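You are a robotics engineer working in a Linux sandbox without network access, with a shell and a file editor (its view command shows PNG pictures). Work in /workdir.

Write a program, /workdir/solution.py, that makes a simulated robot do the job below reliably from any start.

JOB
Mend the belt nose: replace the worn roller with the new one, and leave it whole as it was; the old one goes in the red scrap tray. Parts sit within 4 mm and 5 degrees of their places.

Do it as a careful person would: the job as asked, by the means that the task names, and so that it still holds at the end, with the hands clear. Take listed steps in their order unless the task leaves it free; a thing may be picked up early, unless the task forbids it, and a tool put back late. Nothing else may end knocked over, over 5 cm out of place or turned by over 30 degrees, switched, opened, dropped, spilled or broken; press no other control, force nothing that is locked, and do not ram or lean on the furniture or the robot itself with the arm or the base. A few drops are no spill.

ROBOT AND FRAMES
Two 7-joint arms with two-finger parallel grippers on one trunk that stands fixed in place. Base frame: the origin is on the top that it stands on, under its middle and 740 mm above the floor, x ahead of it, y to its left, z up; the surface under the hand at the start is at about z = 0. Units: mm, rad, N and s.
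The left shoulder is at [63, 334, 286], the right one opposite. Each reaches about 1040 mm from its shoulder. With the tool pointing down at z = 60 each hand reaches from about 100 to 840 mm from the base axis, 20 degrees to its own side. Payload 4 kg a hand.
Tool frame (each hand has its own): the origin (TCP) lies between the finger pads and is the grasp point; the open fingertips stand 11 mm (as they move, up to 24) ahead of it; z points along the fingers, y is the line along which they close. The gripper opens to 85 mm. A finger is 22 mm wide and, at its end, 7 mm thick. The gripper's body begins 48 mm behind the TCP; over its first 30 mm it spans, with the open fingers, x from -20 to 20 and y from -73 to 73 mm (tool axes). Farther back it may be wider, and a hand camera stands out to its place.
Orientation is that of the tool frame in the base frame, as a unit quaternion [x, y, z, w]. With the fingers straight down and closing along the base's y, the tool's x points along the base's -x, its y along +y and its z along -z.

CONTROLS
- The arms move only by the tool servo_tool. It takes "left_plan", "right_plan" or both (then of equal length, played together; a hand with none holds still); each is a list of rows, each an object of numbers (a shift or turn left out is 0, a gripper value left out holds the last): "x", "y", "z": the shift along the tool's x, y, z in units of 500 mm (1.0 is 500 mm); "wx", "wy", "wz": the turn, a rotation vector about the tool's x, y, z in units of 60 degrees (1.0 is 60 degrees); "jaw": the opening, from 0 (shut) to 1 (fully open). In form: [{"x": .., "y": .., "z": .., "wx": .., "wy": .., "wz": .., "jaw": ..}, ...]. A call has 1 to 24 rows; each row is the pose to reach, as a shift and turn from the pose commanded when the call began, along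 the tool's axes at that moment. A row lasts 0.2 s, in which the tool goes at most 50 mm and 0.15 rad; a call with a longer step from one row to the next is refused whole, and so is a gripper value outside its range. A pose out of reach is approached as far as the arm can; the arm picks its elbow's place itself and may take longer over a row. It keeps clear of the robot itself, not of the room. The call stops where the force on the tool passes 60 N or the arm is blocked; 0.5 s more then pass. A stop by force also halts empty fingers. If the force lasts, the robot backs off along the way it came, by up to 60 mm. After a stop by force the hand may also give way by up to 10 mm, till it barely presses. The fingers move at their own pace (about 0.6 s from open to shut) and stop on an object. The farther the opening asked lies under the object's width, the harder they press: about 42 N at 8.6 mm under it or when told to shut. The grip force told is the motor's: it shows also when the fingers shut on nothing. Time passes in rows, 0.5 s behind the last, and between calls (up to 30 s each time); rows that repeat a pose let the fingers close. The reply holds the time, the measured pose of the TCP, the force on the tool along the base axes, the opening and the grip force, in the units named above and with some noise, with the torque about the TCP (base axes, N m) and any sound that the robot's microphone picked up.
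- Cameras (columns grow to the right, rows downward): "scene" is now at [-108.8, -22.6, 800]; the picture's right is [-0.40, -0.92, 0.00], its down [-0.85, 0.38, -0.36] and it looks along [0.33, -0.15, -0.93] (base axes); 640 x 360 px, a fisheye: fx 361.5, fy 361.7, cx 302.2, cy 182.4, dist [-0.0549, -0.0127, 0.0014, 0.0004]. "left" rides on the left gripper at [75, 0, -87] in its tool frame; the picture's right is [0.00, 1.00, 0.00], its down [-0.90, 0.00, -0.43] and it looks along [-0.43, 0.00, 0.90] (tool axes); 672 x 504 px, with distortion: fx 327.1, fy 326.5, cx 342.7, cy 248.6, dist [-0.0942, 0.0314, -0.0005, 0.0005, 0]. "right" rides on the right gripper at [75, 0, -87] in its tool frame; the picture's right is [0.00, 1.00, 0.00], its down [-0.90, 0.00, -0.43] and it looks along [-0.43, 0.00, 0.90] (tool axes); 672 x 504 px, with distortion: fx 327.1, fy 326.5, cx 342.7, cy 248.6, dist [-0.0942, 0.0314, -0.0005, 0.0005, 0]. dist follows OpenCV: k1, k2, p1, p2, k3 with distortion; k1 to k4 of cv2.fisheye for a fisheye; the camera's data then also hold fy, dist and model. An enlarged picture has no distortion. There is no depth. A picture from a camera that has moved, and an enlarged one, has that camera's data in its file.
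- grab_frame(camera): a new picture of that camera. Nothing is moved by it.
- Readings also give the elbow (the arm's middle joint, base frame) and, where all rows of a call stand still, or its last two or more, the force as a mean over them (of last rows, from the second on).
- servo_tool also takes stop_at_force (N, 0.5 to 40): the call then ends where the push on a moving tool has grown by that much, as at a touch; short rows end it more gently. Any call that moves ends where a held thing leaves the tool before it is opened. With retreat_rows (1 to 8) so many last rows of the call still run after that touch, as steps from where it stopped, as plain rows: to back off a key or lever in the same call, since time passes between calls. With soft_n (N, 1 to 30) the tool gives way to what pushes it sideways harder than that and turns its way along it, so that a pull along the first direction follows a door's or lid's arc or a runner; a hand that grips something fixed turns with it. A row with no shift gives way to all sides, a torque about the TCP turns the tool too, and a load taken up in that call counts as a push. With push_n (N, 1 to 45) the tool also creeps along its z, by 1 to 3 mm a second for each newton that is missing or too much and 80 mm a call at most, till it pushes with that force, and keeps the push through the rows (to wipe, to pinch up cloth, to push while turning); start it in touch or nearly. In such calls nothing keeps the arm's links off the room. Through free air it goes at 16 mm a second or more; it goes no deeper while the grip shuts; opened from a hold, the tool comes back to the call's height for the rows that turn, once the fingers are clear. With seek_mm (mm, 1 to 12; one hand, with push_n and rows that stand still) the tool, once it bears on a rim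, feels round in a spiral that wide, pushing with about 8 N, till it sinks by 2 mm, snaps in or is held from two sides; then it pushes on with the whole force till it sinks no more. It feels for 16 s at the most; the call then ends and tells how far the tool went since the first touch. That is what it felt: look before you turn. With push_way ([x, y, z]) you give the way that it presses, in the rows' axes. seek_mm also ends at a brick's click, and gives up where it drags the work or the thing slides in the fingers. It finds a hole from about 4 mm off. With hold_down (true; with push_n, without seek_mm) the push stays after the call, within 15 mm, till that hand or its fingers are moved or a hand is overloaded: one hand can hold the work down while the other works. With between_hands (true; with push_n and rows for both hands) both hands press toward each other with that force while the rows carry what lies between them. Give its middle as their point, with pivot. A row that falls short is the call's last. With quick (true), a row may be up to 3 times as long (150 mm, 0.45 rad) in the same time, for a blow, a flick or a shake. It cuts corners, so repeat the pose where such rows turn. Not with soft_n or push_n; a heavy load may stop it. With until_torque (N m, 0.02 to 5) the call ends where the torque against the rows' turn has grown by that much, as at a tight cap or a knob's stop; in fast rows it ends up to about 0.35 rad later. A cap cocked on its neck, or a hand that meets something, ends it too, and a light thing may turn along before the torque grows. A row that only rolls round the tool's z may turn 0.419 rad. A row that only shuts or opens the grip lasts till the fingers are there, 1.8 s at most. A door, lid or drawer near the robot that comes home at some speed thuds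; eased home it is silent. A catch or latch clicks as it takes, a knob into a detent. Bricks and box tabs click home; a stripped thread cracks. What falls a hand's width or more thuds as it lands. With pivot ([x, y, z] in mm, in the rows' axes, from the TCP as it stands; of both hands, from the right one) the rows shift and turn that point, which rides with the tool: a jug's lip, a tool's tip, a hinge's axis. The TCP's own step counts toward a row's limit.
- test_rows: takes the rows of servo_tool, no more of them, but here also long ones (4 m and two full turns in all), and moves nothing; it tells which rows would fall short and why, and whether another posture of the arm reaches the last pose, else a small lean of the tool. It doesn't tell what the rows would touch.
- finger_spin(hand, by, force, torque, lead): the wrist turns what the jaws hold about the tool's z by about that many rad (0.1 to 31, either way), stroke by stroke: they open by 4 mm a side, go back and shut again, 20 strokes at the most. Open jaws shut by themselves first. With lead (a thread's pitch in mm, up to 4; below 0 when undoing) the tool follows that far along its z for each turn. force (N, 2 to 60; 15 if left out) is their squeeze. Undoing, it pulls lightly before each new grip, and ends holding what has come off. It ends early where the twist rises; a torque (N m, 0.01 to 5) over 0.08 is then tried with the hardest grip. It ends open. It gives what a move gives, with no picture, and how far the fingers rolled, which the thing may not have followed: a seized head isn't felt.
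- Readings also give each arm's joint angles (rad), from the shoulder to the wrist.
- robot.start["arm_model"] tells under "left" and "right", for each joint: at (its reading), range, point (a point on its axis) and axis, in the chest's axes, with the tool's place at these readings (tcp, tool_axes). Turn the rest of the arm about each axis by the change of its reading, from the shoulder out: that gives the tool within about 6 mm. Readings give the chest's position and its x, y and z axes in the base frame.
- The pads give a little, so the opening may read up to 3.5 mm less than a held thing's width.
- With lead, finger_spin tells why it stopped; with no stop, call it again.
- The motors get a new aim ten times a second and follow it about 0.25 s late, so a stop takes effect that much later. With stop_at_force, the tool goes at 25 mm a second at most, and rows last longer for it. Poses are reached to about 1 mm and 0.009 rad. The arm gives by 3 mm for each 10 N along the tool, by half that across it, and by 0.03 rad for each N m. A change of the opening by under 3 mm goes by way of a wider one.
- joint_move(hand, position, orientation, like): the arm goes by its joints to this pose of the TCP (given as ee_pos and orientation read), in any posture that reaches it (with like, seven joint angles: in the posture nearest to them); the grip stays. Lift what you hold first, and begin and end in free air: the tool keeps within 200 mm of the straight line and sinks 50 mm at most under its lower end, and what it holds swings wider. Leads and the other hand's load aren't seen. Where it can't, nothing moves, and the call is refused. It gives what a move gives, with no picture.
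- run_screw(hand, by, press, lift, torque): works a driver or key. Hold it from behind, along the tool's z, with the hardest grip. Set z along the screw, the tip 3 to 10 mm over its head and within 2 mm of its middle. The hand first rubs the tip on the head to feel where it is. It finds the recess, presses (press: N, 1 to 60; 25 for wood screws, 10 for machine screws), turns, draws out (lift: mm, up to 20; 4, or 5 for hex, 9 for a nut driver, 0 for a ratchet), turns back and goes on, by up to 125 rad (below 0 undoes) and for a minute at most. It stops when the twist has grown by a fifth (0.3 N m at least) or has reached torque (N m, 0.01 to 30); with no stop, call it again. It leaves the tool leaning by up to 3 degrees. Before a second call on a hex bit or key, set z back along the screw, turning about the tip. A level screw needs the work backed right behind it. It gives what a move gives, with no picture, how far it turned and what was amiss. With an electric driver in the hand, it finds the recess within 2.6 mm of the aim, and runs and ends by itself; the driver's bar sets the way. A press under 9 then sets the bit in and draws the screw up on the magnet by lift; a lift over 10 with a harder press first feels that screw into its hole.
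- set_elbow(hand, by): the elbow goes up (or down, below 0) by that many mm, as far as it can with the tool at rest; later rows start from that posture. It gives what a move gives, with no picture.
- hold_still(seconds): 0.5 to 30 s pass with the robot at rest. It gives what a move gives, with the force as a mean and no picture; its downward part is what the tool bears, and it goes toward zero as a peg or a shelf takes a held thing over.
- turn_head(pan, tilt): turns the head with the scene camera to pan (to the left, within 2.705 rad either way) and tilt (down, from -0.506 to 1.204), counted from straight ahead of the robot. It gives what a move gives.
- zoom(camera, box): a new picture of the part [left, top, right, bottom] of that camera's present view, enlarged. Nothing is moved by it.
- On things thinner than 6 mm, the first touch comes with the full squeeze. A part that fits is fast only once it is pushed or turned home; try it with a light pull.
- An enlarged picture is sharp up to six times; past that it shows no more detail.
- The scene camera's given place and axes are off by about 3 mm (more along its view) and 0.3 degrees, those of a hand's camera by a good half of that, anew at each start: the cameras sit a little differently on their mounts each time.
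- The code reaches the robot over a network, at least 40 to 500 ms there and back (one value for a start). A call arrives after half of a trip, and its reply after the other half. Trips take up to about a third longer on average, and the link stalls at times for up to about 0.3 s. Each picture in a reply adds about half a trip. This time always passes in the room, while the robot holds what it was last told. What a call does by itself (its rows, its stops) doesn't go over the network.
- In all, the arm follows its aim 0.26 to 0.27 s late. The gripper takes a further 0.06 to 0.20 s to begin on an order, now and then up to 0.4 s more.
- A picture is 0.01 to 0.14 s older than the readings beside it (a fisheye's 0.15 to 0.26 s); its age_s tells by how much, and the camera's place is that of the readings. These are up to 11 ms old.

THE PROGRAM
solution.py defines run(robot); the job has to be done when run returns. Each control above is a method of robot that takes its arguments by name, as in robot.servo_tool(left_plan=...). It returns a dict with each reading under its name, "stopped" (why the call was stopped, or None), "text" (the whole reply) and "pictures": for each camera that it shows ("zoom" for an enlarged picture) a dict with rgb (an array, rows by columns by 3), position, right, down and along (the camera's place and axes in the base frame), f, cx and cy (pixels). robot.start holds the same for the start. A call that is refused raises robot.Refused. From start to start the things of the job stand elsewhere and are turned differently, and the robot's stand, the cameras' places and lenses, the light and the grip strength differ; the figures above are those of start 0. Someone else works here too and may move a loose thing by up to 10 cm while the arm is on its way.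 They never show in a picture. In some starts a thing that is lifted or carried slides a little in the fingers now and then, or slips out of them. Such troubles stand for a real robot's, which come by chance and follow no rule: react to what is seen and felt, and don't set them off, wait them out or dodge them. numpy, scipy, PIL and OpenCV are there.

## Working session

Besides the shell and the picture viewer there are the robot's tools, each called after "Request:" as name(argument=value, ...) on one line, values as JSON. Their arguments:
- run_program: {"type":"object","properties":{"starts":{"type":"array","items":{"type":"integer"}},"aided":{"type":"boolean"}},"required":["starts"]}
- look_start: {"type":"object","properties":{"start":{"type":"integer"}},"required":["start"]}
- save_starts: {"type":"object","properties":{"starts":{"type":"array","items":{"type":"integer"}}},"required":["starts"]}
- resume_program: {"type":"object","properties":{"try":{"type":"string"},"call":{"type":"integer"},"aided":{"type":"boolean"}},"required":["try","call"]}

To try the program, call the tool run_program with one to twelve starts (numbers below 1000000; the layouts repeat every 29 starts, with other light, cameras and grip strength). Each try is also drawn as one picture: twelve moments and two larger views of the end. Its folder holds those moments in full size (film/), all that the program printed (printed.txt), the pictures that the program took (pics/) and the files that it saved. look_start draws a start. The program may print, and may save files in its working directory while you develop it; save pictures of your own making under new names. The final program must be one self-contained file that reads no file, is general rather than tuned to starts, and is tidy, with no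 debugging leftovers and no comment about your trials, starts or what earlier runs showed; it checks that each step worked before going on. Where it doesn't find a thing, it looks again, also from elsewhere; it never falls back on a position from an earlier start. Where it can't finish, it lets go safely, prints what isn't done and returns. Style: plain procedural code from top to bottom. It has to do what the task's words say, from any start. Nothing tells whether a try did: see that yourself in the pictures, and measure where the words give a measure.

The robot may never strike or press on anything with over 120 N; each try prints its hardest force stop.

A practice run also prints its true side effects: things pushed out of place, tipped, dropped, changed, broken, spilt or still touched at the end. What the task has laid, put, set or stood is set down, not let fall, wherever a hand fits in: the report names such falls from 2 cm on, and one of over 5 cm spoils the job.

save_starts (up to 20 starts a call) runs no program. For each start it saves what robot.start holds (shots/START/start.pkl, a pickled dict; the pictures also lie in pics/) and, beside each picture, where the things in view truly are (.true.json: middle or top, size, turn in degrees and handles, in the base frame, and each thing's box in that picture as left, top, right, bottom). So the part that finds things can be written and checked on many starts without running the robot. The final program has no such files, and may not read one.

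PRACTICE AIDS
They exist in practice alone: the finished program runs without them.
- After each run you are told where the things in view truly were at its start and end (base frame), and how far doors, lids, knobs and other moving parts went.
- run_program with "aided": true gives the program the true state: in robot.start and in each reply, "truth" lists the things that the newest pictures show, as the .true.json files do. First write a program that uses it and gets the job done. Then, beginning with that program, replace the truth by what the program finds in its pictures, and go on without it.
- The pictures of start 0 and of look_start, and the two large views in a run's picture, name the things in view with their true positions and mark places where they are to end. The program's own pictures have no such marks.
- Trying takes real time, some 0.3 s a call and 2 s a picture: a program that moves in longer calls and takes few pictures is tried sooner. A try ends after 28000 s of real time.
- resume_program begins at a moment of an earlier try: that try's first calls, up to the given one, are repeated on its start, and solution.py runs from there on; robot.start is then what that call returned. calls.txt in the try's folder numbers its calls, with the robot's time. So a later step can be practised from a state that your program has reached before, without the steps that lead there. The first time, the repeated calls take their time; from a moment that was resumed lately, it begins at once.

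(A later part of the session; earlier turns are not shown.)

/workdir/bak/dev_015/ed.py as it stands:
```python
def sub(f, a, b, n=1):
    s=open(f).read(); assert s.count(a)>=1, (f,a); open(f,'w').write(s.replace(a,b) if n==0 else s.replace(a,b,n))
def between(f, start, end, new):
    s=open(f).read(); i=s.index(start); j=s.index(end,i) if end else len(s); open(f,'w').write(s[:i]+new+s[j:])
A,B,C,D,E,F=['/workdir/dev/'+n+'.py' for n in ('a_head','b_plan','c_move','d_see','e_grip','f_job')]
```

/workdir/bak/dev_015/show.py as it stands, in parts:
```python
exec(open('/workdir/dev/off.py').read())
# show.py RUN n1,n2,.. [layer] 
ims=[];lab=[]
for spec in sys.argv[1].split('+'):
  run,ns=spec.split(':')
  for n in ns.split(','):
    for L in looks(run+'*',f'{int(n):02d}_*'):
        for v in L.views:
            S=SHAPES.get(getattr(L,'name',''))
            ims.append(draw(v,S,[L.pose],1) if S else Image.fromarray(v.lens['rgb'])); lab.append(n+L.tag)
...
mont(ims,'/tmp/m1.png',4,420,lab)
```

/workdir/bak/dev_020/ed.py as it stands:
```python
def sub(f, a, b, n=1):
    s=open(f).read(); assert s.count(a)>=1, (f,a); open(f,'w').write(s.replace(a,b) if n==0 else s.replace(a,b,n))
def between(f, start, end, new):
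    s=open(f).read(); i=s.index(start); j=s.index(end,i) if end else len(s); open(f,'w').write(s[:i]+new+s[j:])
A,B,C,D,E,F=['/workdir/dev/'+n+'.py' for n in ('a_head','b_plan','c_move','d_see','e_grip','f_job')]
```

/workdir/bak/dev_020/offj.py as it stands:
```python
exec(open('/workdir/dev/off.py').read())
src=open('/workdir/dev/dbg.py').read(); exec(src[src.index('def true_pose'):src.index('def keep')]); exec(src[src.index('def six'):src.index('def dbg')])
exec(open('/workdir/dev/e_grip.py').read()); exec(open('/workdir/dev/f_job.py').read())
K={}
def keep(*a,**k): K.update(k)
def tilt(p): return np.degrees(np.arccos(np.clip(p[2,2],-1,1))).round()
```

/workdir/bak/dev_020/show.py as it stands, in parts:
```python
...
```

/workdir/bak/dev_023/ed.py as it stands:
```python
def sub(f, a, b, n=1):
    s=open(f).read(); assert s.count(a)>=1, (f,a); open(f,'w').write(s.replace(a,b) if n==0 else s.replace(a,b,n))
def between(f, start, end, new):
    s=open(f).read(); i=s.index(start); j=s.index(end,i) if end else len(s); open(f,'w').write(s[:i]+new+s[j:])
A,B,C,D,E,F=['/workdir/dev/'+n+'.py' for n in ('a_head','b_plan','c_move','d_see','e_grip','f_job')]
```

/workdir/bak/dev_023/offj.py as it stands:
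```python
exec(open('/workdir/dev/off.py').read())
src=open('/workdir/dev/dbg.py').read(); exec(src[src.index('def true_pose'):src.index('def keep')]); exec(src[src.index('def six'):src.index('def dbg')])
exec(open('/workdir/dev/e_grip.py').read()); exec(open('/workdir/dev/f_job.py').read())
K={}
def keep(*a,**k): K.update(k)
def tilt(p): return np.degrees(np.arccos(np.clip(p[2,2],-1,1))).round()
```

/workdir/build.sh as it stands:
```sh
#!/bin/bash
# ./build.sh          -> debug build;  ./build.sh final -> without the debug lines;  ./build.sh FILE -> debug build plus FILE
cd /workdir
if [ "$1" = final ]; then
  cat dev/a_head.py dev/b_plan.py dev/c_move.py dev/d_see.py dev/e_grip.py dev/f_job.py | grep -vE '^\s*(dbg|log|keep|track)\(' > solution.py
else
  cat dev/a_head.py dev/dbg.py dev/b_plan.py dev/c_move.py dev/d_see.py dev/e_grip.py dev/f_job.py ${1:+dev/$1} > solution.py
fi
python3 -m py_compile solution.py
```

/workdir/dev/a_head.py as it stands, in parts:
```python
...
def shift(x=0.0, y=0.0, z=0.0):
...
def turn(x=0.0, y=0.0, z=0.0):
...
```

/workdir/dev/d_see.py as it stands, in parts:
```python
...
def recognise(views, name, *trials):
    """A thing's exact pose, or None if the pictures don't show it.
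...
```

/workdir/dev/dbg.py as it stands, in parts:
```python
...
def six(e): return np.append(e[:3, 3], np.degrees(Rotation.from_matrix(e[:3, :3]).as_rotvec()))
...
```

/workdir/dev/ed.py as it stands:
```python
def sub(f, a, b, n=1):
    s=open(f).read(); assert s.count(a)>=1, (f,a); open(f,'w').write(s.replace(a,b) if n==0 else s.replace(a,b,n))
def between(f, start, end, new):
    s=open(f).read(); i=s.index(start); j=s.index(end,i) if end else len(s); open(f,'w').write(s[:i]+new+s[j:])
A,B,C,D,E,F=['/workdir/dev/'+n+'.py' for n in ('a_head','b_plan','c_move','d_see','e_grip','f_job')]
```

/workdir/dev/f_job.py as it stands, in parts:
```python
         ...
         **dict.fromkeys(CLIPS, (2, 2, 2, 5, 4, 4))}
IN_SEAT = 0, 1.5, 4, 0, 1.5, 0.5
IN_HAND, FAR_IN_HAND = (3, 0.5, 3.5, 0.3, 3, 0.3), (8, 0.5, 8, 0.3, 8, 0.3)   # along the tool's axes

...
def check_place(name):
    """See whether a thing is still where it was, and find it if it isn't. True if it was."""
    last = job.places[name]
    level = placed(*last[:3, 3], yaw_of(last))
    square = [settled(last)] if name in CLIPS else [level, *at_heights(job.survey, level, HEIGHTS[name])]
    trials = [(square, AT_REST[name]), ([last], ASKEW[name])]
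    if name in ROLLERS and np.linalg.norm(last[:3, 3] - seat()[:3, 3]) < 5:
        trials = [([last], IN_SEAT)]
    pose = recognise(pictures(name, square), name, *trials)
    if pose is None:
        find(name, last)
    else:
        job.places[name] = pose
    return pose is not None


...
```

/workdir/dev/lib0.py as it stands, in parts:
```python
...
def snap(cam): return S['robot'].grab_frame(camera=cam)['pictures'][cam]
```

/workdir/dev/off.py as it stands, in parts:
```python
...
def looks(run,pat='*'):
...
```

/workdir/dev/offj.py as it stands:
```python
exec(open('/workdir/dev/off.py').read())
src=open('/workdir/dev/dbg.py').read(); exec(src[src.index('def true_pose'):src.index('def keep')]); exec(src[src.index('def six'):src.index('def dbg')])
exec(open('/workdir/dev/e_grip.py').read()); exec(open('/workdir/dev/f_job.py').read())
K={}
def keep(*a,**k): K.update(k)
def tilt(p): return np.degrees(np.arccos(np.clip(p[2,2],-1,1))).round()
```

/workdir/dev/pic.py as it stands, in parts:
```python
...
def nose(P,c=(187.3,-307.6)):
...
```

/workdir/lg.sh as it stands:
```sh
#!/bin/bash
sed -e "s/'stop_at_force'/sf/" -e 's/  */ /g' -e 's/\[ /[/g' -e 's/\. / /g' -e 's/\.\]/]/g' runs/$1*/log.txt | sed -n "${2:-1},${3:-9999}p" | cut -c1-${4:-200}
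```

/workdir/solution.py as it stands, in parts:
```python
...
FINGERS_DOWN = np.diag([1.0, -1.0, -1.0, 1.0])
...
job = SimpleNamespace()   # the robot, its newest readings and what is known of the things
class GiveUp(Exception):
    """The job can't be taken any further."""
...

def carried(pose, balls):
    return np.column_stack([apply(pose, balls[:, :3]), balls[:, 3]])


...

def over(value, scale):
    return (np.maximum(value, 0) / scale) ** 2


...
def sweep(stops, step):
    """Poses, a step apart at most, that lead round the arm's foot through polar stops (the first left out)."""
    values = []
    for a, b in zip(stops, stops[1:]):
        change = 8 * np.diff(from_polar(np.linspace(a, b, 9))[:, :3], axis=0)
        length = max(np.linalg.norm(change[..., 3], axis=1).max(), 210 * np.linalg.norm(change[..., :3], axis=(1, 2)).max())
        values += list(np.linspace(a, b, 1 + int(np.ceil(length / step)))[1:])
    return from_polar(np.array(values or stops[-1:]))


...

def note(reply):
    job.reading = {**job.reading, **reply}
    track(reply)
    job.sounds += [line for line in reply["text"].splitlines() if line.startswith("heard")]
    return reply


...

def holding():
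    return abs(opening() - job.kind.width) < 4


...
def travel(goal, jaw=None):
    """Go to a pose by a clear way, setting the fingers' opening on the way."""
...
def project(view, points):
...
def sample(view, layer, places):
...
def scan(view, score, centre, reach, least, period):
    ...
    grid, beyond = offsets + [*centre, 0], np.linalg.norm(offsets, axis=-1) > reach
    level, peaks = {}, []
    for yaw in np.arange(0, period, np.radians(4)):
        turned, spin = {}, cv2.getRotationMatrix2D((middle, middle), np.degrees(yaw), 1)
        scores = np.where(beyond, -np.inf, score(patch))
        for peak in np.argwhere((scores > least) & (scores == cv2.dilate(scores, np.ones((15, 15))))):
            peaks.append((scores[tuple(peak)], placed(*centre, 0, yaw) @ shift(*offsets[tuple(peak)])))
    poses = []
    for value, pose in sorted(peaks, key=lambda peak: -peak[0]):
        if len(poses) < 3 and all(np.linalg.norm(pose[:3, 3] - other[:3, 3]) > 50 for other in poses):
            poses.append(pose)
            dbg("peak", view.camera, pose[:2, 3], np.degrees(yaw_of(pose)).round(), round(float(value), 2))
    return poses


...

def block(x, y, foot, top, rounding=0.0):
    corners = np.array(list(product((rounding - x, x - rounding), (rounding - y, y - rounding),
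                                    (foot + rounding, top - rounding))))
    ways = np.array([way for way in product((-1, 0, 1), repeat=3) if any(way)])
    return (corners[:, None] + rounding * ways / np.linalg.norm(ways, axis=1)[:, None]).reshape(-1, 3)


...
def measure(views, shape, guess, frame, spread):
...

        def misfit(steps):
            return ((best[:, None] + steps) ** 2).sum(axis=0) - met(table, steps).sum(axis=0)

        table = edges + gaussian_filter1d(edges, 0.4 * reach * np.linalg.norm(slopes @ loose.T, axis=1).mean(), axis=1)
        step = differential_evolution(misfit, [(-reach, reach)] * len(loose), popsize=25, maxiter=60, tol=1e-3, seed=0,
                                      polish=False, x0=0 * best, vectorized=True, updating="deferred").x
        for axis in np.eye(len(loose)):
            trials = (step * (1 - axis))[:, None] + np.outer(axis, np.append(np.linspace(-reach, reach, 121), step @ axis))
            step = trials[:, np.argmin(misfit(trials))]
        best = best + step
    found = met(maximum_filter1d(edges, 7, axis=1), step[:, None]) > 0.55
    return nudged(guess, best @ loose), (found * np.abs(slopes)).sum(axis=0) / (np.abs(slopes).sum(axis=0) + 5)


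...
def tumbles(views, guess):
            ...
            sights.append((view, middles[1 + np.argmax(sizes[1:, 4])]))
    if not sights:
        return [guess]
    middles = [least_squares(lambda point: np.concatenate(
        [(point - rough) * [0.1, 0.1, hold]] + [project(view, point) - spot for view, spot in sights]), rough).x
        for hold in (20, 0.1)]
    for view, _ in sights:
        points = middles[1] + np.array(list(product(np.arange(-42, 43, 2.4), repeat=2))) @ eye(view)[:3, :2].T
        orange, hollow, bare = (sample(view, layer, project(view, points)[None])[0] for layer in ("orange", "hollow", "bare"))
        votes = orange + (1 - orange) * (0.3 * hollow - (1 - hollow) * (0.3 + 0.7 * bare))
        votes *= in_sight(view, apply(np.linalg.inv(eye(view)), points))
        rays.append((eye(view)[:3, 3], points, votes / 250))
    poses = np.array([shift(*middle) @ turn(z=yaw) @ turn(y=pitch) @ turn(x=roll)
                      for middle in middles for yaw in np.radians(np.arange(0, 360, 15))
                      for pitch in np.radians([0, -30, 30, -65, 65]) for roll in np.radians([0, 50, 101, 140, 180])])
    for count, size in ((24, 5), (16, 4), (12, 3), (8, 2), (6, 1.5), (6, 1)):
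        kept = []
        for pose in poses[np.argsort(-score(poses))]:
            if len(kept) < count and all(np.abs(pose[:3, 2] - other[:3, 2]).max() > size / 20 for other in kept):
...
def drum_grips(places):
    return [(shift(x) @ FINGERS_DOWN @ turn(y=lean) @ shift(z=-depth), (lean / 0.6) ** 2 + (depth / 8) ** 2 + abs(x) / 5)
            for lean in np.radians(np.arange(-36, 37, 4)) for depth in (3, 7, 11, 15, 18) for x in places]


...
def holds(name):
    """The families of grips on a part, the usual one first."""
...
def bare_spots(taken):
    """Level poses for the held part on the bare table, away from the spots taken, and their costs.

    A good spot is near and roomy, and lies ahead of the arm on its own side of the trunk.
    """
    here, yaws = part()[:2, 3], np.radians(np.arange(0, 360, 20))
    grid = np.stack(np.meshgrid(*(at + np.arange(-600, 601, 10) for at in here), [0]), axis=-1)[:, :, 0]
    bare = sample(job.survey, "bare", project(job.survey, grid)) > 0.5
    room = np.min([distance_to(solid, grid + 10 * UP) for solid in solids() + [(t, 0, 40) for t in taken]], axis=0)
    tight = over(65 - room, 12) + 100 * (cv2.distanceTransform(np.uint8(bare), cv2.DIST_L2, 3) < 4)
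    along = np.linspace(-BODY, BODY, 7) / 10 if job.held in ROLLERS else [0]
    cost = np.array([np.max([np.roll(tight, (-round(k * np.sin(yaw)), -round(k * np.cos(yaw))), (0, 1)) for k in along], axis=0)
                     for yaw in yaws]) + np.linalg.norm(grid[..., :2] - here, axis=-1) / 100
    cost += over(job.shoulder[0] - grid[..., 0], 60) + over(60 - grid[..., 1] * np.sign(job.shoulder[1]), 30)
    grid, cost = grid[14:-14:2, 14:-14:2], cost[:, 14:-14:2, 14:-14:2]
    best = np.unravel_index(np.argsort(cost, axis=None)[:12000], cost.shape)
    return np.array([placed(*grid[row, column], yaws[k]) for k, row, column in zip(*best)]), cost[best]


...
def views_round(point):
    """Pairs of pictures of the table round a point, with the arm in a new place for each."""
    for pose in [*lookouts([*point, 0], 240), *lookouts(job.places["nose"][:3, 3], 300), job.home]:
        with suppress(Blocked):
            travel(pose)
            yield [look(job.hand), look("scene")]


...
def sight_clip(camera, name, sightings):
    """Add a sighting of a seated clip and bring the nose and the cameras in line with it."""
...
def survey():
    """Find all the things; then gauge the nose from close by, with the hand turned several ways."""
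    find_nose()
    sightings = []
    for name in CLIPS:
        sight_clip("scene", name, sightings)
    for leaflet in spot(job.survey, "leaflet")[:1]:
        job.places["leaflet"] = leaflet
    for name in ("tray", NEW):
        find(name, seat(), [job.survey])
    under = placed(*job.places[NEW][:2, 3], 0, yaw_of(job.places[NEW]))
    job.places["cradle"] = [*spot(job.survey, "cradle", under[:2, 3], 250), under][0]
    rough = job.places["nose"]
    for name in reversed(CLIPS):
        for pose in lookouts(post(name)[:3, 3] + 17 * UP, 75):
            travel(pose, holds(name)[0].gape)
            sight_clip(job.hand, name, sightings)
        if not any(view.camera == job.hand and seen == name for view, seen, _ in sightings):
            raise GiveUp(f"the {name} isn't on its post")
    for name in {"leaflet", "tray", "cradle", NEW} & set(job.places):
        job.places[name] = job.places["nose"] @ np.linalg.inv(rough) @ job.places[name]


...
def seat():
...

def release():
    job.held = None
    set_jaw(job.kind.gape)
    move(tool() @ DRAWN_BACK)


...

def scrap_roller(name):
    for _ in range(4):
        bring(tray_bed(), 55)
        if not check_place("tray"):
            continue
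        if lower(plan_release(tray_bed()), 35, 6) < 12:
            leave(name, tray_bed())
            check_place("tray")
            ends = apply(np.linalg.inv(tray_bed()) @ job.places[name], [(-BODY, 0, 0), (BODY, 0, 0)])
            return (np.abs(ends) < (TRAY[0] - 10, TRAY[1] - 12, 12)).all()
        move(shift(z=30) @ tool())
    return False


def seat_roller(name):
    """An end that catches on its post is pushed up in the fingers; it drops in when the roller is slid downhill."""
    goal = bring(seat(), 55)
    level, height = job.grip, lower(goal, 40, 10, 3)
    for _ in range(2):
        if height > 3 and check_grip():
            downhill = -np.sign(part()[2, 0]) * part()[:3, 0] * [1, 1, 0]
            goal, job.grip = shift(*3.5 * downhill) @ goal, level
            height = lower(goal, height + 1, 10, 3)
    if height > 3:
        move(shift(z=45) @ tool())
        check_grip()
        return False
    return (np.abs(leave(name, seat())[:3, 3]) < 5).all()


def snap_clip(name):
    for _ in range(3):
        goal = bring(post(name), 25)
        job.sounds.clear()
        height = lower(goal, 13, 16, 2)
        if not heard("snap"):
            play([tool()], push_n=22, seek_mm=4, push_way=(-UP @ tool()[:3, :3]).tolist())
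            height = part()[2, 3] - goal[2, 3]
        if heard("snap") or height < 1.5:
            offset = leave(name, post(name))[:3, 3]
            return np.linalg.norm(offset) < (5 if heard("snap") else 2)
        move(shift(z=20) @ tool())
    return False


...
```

View /workdir/runs/025_start292/film.png

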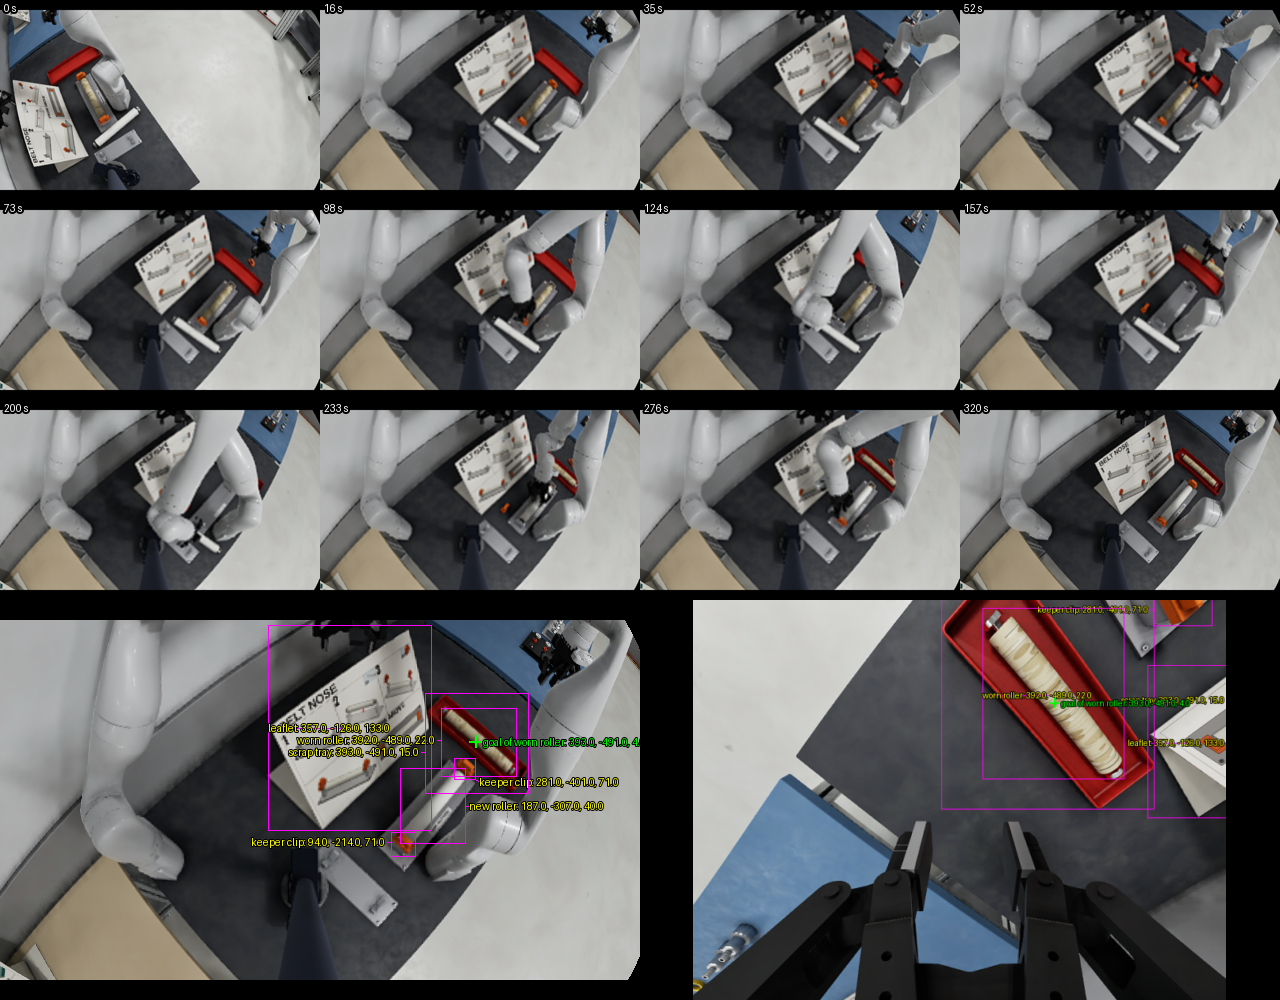

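```bash
cd /workdir && ./lg.sh 025_start294 1 999 260 | grep -v 'spot\|peak' | grep -B7 -A32 'route 30' | sed -e 's/ all \[[^]]*\]//' | cut -c1-230; OMP_NUM_THREADS=1 python3 dev/show.py '025_start294:28,30'
```

```text
 # 24 fit tray + sr d [-0.3 -0.4 0 0 0 -0.8] sup [56 55 53] fill 0.94 ERR [1.7 0.6 0 -0.1] 
 # 25 fit tray - sr d [-0.2 -0.4 0 0 0 -0.9] sup [57 58 57] fill 0.94 ERR [1.8 0.5 0 -0.1] 
 # grip new roller direct 36.0 48 at [-0.2 0 3 ] dir [1 0 -10] lean 6.0 1.67
 # route 8.6 0
 # SHORT right hand would fall short: row 19 (row 19: the arm would meet the robot's body; short by 22.0 mm and 4.66 rad; another posture of the arm reaches the last pose)
 # route 10.11 0
 # SHORT right hand would fall short: row 20 (row 20: the arm would meet the robot's body; short by 29.0 mm and 2.67 rad; another posture of the arm reaches the last pose)
 # route 30.05 20.0
 # SHORT right hand would fall short: row 19 (row 19: joint 4 at its end (1 is at the shoulder); short by 39.0 mm and 2.618 rad; another posture of the arm reaches the last pose)
 # route 50.34 40.0
 # grip new roller direct 36.0 48 at [4.5 0 10 ] dir [-4 0 -9] lean 29.0 3.03
 # route 4.27 0
t=201.8 [111.6 -103.4 78.4] e=2.4/0.008 F [-0.4 -0.4 0.8] w 47.8 0.0 [keep [368 -260 17] -18.0 0]
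t=203.6 [42.9 -104 80.2] e=2.6/0.005 F [-0.4 -0.5 0.5] w 47.8 0.1 
 # 26 fit new roller + sr d [0.2 -0.4 -1.2 -0 -0.1 0 ] sup [86 87 85] fill 0.97 ERR [2 0.7 -0.7 -0.2] 
 # grip new roller direct 36.0 48 at [4.5 0 10 ] dir [-4 0 -9] lean 29.0 3.04
t=225.2 [23.8 -106.9 39.1] e=0.3/0.007 F [0.9 0.8 0.3] w 47.8 0.0 {sf: 5} 
t=226.5 [23.8 -106.7 39.2] e=0.4/0.004 F [0.3 -0.8 -0.8] w 47.8 0.2 
t=228.0 [24 -106.9 39.1] e=0.0/0.000 F [0.1 -1 -0.4] w 35.3 33.7 {'jaw': 0} 
t=230.9 [23.6 -106.4 84.3] e=0.7/0.002 F [0.1 0.4 -4.1] w 35.3 33.8 {sf: 25} [new in hand [-2 -0.2 11.5] tilt 0]
 # route 4.7 0
t=237.6 [193.8 -308.4 109.1] e=1.2/0.008 F [0.9 0 -3.9] w 35.3 33.8 [new in hand [-2.2 -0.3 11.1] tilt 28]
t=238.9 [193.8 -308.4 104.8] e=1.2/0.008 F [-0.4 0.1 -4.1] w 35.3 34.3 
 # 27 fit new roller + held sr d [-2.1 1 0.4 0 0.1 -0.1] sup [95 95 95] fill 0.9 ERR [-0.1 0.6 -1 0.1] 
t=247.7 [194 -310.6 90.2] e=0.9/0.009 F [0.5 0 -3.4] w 35.3 33.8 {sf: 6} 
t=251.5 [193.7 -310.2 49 ] e=6.5/0.003 F [-1.6 -0.1 -4.6] w 35.3 34.2 {sf: 10} TOUCH 
 # lowered [-0.9 -0.1 -0.5 -0.3 -0 0 ] ['heard: pop', 'heard: pop']
t=254.2 [194.1 -309.6 49 ] e=0.0/0.000 F [-0.7 0 0.1] w 48.0 0.1 {'jaw': 48} [new [187 -306 40] -45.0 28]
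t=255.8 [212.9 -315.8 89.7] e=0.7/0.002 F [0.6 -0.1 1 ] w 48.0 0.0 
 # 28 fit new roller + sr d [0 1 5.3 0 -3.1 0 ] sup [45 70 51] fill 0.93 ERR [1.2 1.1 5.3 -0.1] 
 # grip new roller direct 36.0 48 at [1.2 0 2.7] dir [-4 0 -9] lean 26.0 1.15
 # route 0.13 0
t=268.9 [209.4 -310.2 88.4] e=0.5/0.005 F [0.4 0.3 0.4] w 48.0 0.2 
 # 29 fit new roller - sr d [8.2 -0 -5 -0 0.2 -0 ] sup [47 86 71] fill 0.91 ERR [9.4 1 0.3 -0.1] 
 # 30 fit new roller + sr d [8.3 -0.1 -5.7 -0 3.6 -0.1] sup [55 87 73] fill 0.91 ERR [9.8 1 0.1 -0.2] 
 # grip new roller direct 36.0 48 at [1.2 0 2.7] dir [-4 0 -9] lean 27.0 1.0
 # route 0.13 0
t=293.1 [214 -319.4 82.3] e=1.3/0.003 F [-0.1 -0.8 -0.5] w 48.0 0.0 
t=296.5 [196.3 -312.3 43.8] e=1.2/0.005 F [-0.1 -0.2 -0.2] w 48.0 0.0 {sf: 5} 
t=297.8 [195.5 -312.4 42.4] e=0.6/0.007 F [-0.2 -0.7 0 ] w 48.0 0.1 
```

View /tmp/m1.png

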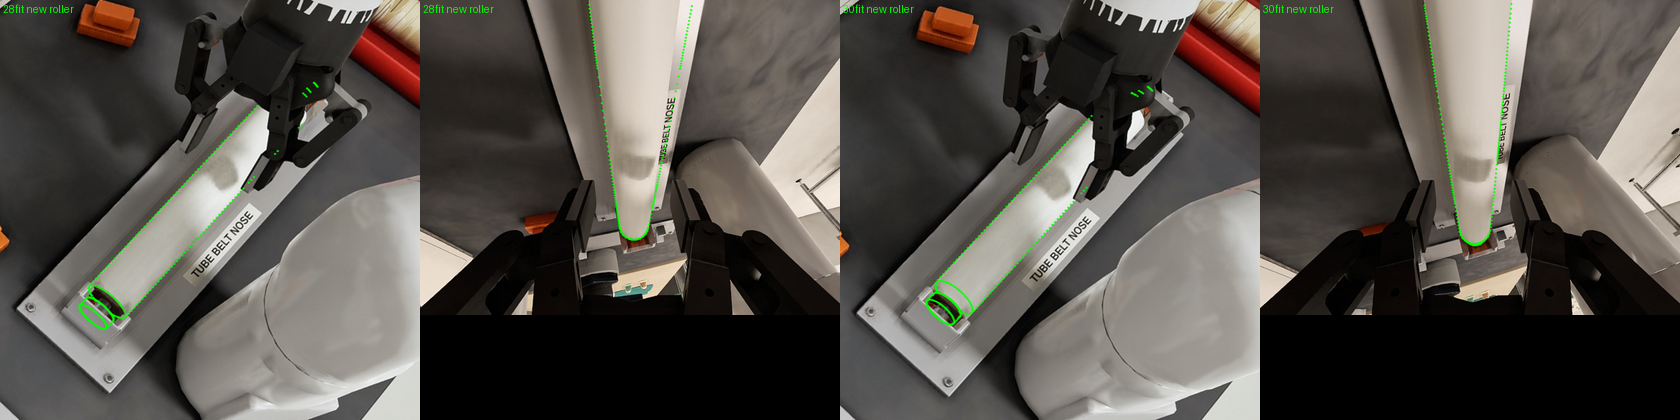

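```bash
cd /workdir && python3 - <<'EOF'
exec(open('dev/ed.py').read())
sub(F,"IN_SEAT = 0, 1.5, 4, 0, 1.5, 0.5\n","IN_SEAT, ON_SEAT = (0, 1, 1, 0, 0.2, 0.2), (0, 1.5, 4, 0, 1.5, 0.5)\n")
sub(F,"trials = [([last], IN_SEAT)]","trials = [([last], IN_SEAT), ([last], ON_SEAT)]")
EOF
cat > dev/tseat.py <<'EOF'
exec(open('/workdir/dev/offj.py').read())
from multiprocessing import Pool
KS=[]
def keep(*a,**k): KS.append(k)
def one(run):
    out=[]
    for L in looks(run,'*'+sys.argv[1]):
        if L.held or L.spread[0]!=0 or L.spread[2]!=4: continue
        for dz,dp in((0,0),(-8.5,3.7),(-8.5,-3.7)):
            KS.clear(); g=L.guess@shift(z=dz)@turn(y=np.radians(dp))
            p=recognise(L.views,L.name,([g],IN_SEAT),([g],ON_SEAT))
            out.append((L.file[:19],dz,None if p is None else six(np.linalg.inv(g)@p)[[1,2,4]],[(int(k['taken']),*(k['support'][1:3]*100).astype(int).tolist()) for k in KS]))
    return out
runs=[r.split('/')[-1] for p in sys.argv[2].split(',') for r in sorted(glob.glob('/workdir/runs/'+p+'*'))]
R=[o for x in Pool(2).imap(one,runs) for o in x]
for o in R:
    if o[1]==0 and (o[2] is None or abs(o[2][1])>2.5) or o[1] and o[2] is not None and abs(o[2][1])<5: print(o)
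print(len(R)//3)
EOF
OMP_NUM_THREADS=1 python3 dev/tseat.py new_roller 020,023,024,025 | cut -c1-150;  OMP_NUM_THREADS=1 python3 dev/tseat.py worn_roller 024,025 | grep -v ' -8.5,' | cut -c1-150
```

```text
('023_start232/look30', -8.5, array([ 0.1,  0.2, -0.3]), [(1, 69, 55), (0, 69, 55)])
45
23
```

```bash
cd /workdir && ./build.sh final && wc -l solution.py && awk 'length>120{print FILENAME": "FNR": "length}' solution.py && grep -nE 'dbg|pickle|open\(|truth|DBG|TODO|track\(|log\(' solution.py; python3 - <<'EOF'
import ast,collections
src=open('/workdir/solution.py').read(); t=ast.parse(src)
loads=collections.Counter(n.id for n in ast.walk(t) if isinstance(n,ast.Name) and isinstance(n.ctx,ast.Load))
for n in t.body:
    names=[n.name] if isinstance(n,(ast.FunctionDef,ast.ClassDef)) else [x.id for x in ast.walk(n) if isinstance(x,ast.Name) and isinstance(x.ctx,ast.Store)] if isinstance(n,ast.Assign) else [a.asname or a.name for a in n.names] if isinstance(n,(ast.Import,ast.ImportFrom)) else []
    for x in names:
        if not loads[x]: print('unused global',x)
for f in ast.walk(t):
    if isinstance(f,ast.FunctionDef):
        L={n.id for n in ast.walk(f) if isinstance(n,ast.Name) and isinstance(n.ctx,ast.Load)}
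        S={n.id for n in ast.walk(f) if isinstance(n,ast.Name) and isinstance(n.ctx,ast.Store)}|{a.arg for a in f.args.args}
        if S-L-{'_'}: print(f.name,S-L-{'_'})
att=collections.Counter((n.attr,type(n.ctx).__name__) for n in ast.walk(t) if isinstance(n,ast.Attribute))
print([a for (a,c) in att if c=='Store' and not att[a,'Load']])
kw={k.arg for n in ast.walk(t) if isinstance(n,ast.Call) and getattr(n.func,'id','')=='SimpleNamespace' for k in n.keywords}
print([k for k in kw if k and not att[k,'Load']])
print([f.name for f in t.body if isinstance(f,ast.FunctionDef) and not ast.get_docstring(f)])
EOF
```

```text
1388 solution.py
solution.py: 290: 124
solution.py: 727: 123
solution.py: 804: 126
solution.py: 860: 121
solution.py: 974: 128
914:def in_the_open(tools, balls):
922:    return np.min([in_the_open(rest @ kind.grips, kind.balls) + extra for rest, extra in ways], axis=0)
958:        cost = kind.extra + onward + in_the_open(rest @ kind.grips, kind.balls)
987:        if extra + in_the_open((rest @ job.grip)[None], job.kind.balls)[0] > min(total for total, _ in options):
scan {'value'}
[]
[]
['shift', 'turn', 'placed', 'yaw_of', 'wrap', 'apply', 'carried', 'distance_to', 'over', 'from_polar', 'note', 'heard', 'tool', 'at', 'opening', 'holding', 'move', 'set_jaw', 'ramp', 'project', 'sample', 'like_nose', 'like_tray', 'like_new_roller', 'like_worn_roller', 'like_clip', 'like_cradle', 'like_leaflet', 'block', 'ring', 'drum_grips', 'post', 'seat', 'release', 'tray_bed', 'scrap_roller', 'snap_clip', 'begin', 'run']
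```

```bash
cd /workdir && for f in $(grep -l push_n runs/02[0-5]*/log.txt); do echo $f; grep -B2 -A1 push_n $f | sed -e 's/  */ /g' -e "s/'push_way[^}]*//" | cut -c1-210; done | head -50; grep -h "pop" runs/025_start29[0-3]/log.txt | grep -v lowered | sed 's/  */ /g' | cut -c1-170
```

```text
runs/024_start270/log.txt
t=462.8 [ 100.4 -208. 98.7] e=5.7/0.008 F [0.2 0.3 0.2] w 14.2 22.8 {'stop_at_force': 16} TOUCH 
 # lowered [-0.7 -0.3 -1.3 -0.3 0. -0.3] []
t=465.6 [ 100.3 -208. 98.7] e=0.1/0.005 F [-0.8 -0.1 0.4] w 14.2 22.4 {'push_n': 22, 'seek_mm': 4, } ['heard: snap'] stopped in row 3 (right hand): it sank and bears again, or is held from two sides; the comman
t=467.9 [ 100.3 -208. 98.7] e=0.0/0.000 F [ 0.6 0.5 -0.2] w 35.8 0.0 {'jaw': 36} 
runs/025_start274/log.txt
t=339.6 [ 281.4 -400.5 96.7] e=6.5/0.008 F [0.3 0.1 0.7] w 14.3 42.1 {'stop_at_force': 16} TOUCH 
 # lowered [-0.5 0.3 -0.5 -0. 0.6 -0.1] []
t=342.8 [ 281.4 -400.3 96.7] e=0.2/0.007 F [-0.2 0.7 0.7] w 14.3 42.9 {'push_n': 22, 'seek_mm': 4, } ['heard: snap'] stopped in row 3 (right hand): it sank and bears again, or is held from two sides; the comman
t=345.4 [ 281.4 -400.3 96.7] e=0.0/0.000 F [-0.3 0.6 -0.9] w 35.5 0.1 {'jaw': 36} 
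t=57.5 [ 281.6 -400.2 117.2] e=0.5/0.000 F [-0.1 0.8 -0.3] w 13.8 30.6 {'stop_at_force': 25} ['heard: pop'] [keep in hand [ 0.9 -0. 26.2] tilt 0]
t=88.9 [ 99.9 -209.4 118.1] e=1.0/0.003 F [-0.1 -0.3 0.4] w 13.9 30.4 {'stop_at_force': 25} ['heard: pop'] [keep in hand [ 4.1 -0. 29. ] tilt 0]
t=56.6 [ 282.9 -400. 117.7] e=1.6/0.000 F [-0.1 1. -0.1] w 14.0 38.8 {'stop_at_force': 25} ['heard: pop'] [keep in hand [-1.1 0.1 25.8] tilt 0]
t=86.3 [ 100.7 -207.8 117.2] e=1.2/0.002 F [-0.8 0.2 0.1] w 13.9 38.7 {'stop_at_force': 25} ['heard: pop'] [keep in hand [ 3.4 0.3 28.3] tilt 0]
t=56.0 [ 281. -400.1 116.8] e=0.9/0.003 F [ 0.3 -0.4 -1. ] w 13.9 39.5 {'stop_at_force': 25} ['heard: pop'] [keep in hand [ 0.3 -0.1 25.8] tilt 0]
t=92.2 [ 99.4 -208.3 117.8] e=0.6/0.003 F [-0.2 -0.5 0.4] w 13.8 38.9 {'stop_at_force': 25} ['heard: pop'] [keep in hand [ 2.4 0.1 28.3] tilt 0]
t=56.9 [ 281.1 -399.9 116.7] e=1.0/0.003 F [ 0.5 -0.2 -0.2] w 13.8 39.7 {'stop_at_force': 25} ['heard: pop'] [keep in hand [ 0.9 -0.7 25.7] tilt 0]
t=87.0 [ 100.1 -207.6 118.8] e=1.1/0.000 F [-1. 0.2 0.3] w 14.1 40.0 {'stop_at_force': 25} ['heard: pop'] [keep in hand [ 3.9 -0.5 28.7] tilt 0]
```

```bash
cd /workdir && python3 - <<'EOF'
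exec(open('dev/ed.py').read())
sub(F,"push_n=22","push_n=28")
sub(F,'''            travel(pose, holds(name)[0].gape)
            sight_clip(job.hand, name, sightings)
''','''            with suppress(Blocked):
                travel(pose, holds(name)[0].gape)
                sight_clip(job.hand, name, sightings)
''')
sub(F,'''raise GiveUp(f"the {name} isn't on its post")''','''raise GiveUp(f"the {name} can't be seen on its post")''')
sub(B,'''        length = max(np.linalg.norm(change[..., 3], axis=1).max(), 210 * np.linalg.norm(change[..., :3], axis=(1, 2)).max())
''','''        length = max(np.linalg.norm(change[..., 3], axis=1).max(),
                     210 * np.linalg.norm(change[..., :3], axis=(1, 2)).max())
''')
sub(D,'''            trials = (step * (1 - axis))[:, None] + np.outer(axis, np.append(np.linspace(-reach, reach, 121), step @ axis))
''','''            values = np.append(np.linspace(-reach, reach, 121), step @ axis)
            trials = (step * (1 - axis))[:, None] + np.outer(axis, values)
''')
sub(D,'''        orange, hollow, bare = (sample(view, layer, project(view, points)[None])[0] for layer in ("orange", "hollow", "bare"))
''','''        orange, hollow, bare = (sample(view, layer, project(view, points)[None])[0]
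                                for layer in ("orange", "hollow", "bare"))
''')
sub(D,"for value, pose in sorted(peaks","for _, pose in sorted(peaks")
sub(D,", round(float(value), 2))",")")
sub(E,'''    return [(shift(x) @ FINGERS_DOWN @ turn(y=lean) @ shift(z=-depth), (lean / 0.6) ** 2 + (depth / 8) ** 2 + abs(x) / 5)
''','''    """Grips across a roller, at these places along it."""
    return [(shift(x) @ FINGERS_DOWN @ turn(y=lean) @ shift(z=-depth),
             (lean / 0.6) ** 2 + (depth / 8) ** 2 + abs(x) / 5)
''')
sub(E,'''    cost = np.array([np.max([np.roll(tight, (-round(k * np.sin(yaw)), -round(k * np.cos(yaw))), (0, 1)) for k in along], axis=0)
                     for yaw in yaws]) + np.linalg.norm(grid[..., :2] - here, axis=-1) / 100
''','''    cost = np.array([[np.roll(tight, (-round(k * np.sin(yaw)), -round(k * np.cos(yaw))), (0, 1)) for k in along]
                     for yaw in yaws]).max(axis=1) + np.linalg.norm(grid[..., :2] - here, axis=-1) / 100
''')
def doc(f,head,text): sub(f,head+"\n",head+'\n    """'+text+'"""\n')
doc(B,"def carried(pose, balls):","Balls given in the frame of a pose, in the frame that holds the pose.")
doc(B,"def over(value, scale):","A cost that grows with the square of a value above zero.")
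doc(C,"def note(reply):","Keep the readings and the sounds of a reply.")
doc(C,"def holding():","True if the opening matches the width that the fingers should have closed on.")
doc(D,"def block(x, y, foot, top, rounding=0.0):","Points on a box with rounded edges.")
doc(F,"def release():","Open the fingers and draw back.")
doc(F,"def scrap_roller(name):","Lay the held roller in the tray. True if it is seen to lie inside.")
doc(F,"def snap_clip(name):","Press the held clip onto its post, feeling round if it doesn't snap. True if it is seen to sit there.")
sub(F,'''    """An end that catches on its post is pushed up in the fingers; it drops in when the roller is slid downhill."""
''','''    """Lower the held roller into the nose. True if it is seen to lie in its seat.

    An end that catches on its post is pushed up in the fingers; it drops in when the roller is slid downhill.
    """
''')
EOF
./build.sh final && awk 'length>120{print FNR": "length}' solution.py; grep -nE '^\s*#' solution.py | cut -c1-140; tail -c 300 solution.py; python3 - <<'EOF'
import re
s=open('/workdir/solution.py').read()
print(len(re.findall(r'\n{4,}',s)), len(re.findall(r'[ \t]+\n',s)), [m.start() for m in re.finditer(r'[^\n]\n\n?(def |class |# ---)',s)].__len__())
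for m in re.finditer(r'([^\n]*)\n\n?(def |class |# ---)[^\n]*',s):
    if m.group(1): print(repr(m.group(0)[-90:]))
EOF
```

```text
19:# Parts. A roller's frame has x along its axis; a clip's frame lies in the middle of its
20:# mouth, with x along its long side; the nose's frame lies on the table, x along the roller.
50:# ---------------------------------------------------------------- poses
102:# ---------------------------------------------------------------- reach and clearance
325:# ---------------------------------------------------------------- moving
421:# ---------------------------------------------------------------- pictures
544:# ---------------------------------------------------------------- what things look like from above
600:# ---------------------------------------------------------------- fitting outlines
769:            # The drum's end and the bearing's two faces are easily taken for one another.
855:# ---------------------------------------------------------------- choosing grips and spots
1018:# ---------------------------------------------------------------- finding things
1020:# For each thing: how it looks from above, the least score, the height of its frame and what could be taken for it.
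1031:# How far a thing may be from where it is thought to be, in mm and degrees.
1172:# ---------------------------------------------------------------- handling parts
1370:# ---------------------------------------------------------------- the job
      print(f"Stopped: {reason}. Not done: {'; '.join(to_do)}.")
        if job.held:
            let_go()
    if job.hand:
        with suppress(GiveUp, robot.Refused):
            travel(job.home)
    if not to_do:
        print("The belt nose is mended and the worn roller is in the scrap tray.")
0 0 10
'ob.held else 35)\n# ---------------------------------------------------------------- moving'
```

```bash
cd /workdir && printf '\n\n' >> dev/b_plan.py && ./build.sh final && sed -n 322,328p solution.py | cut -c1-80 && cp solution.py bak/final_026.py && md5sum solution.py
```

```text
            bends = random.normal(size=(3, 6)) * (0.4, 100, 100, 0.5, 0.5, 0.8) 
            consider(best.inner + bends * random.random() ** 2)
    return best.cost, sweep([start, *best.inner, end], 23 if job.held else 35)


# ---------------------------------------------------------------- moving

5b383a0ac628be89b10c396dbdd90593  solution.py
```

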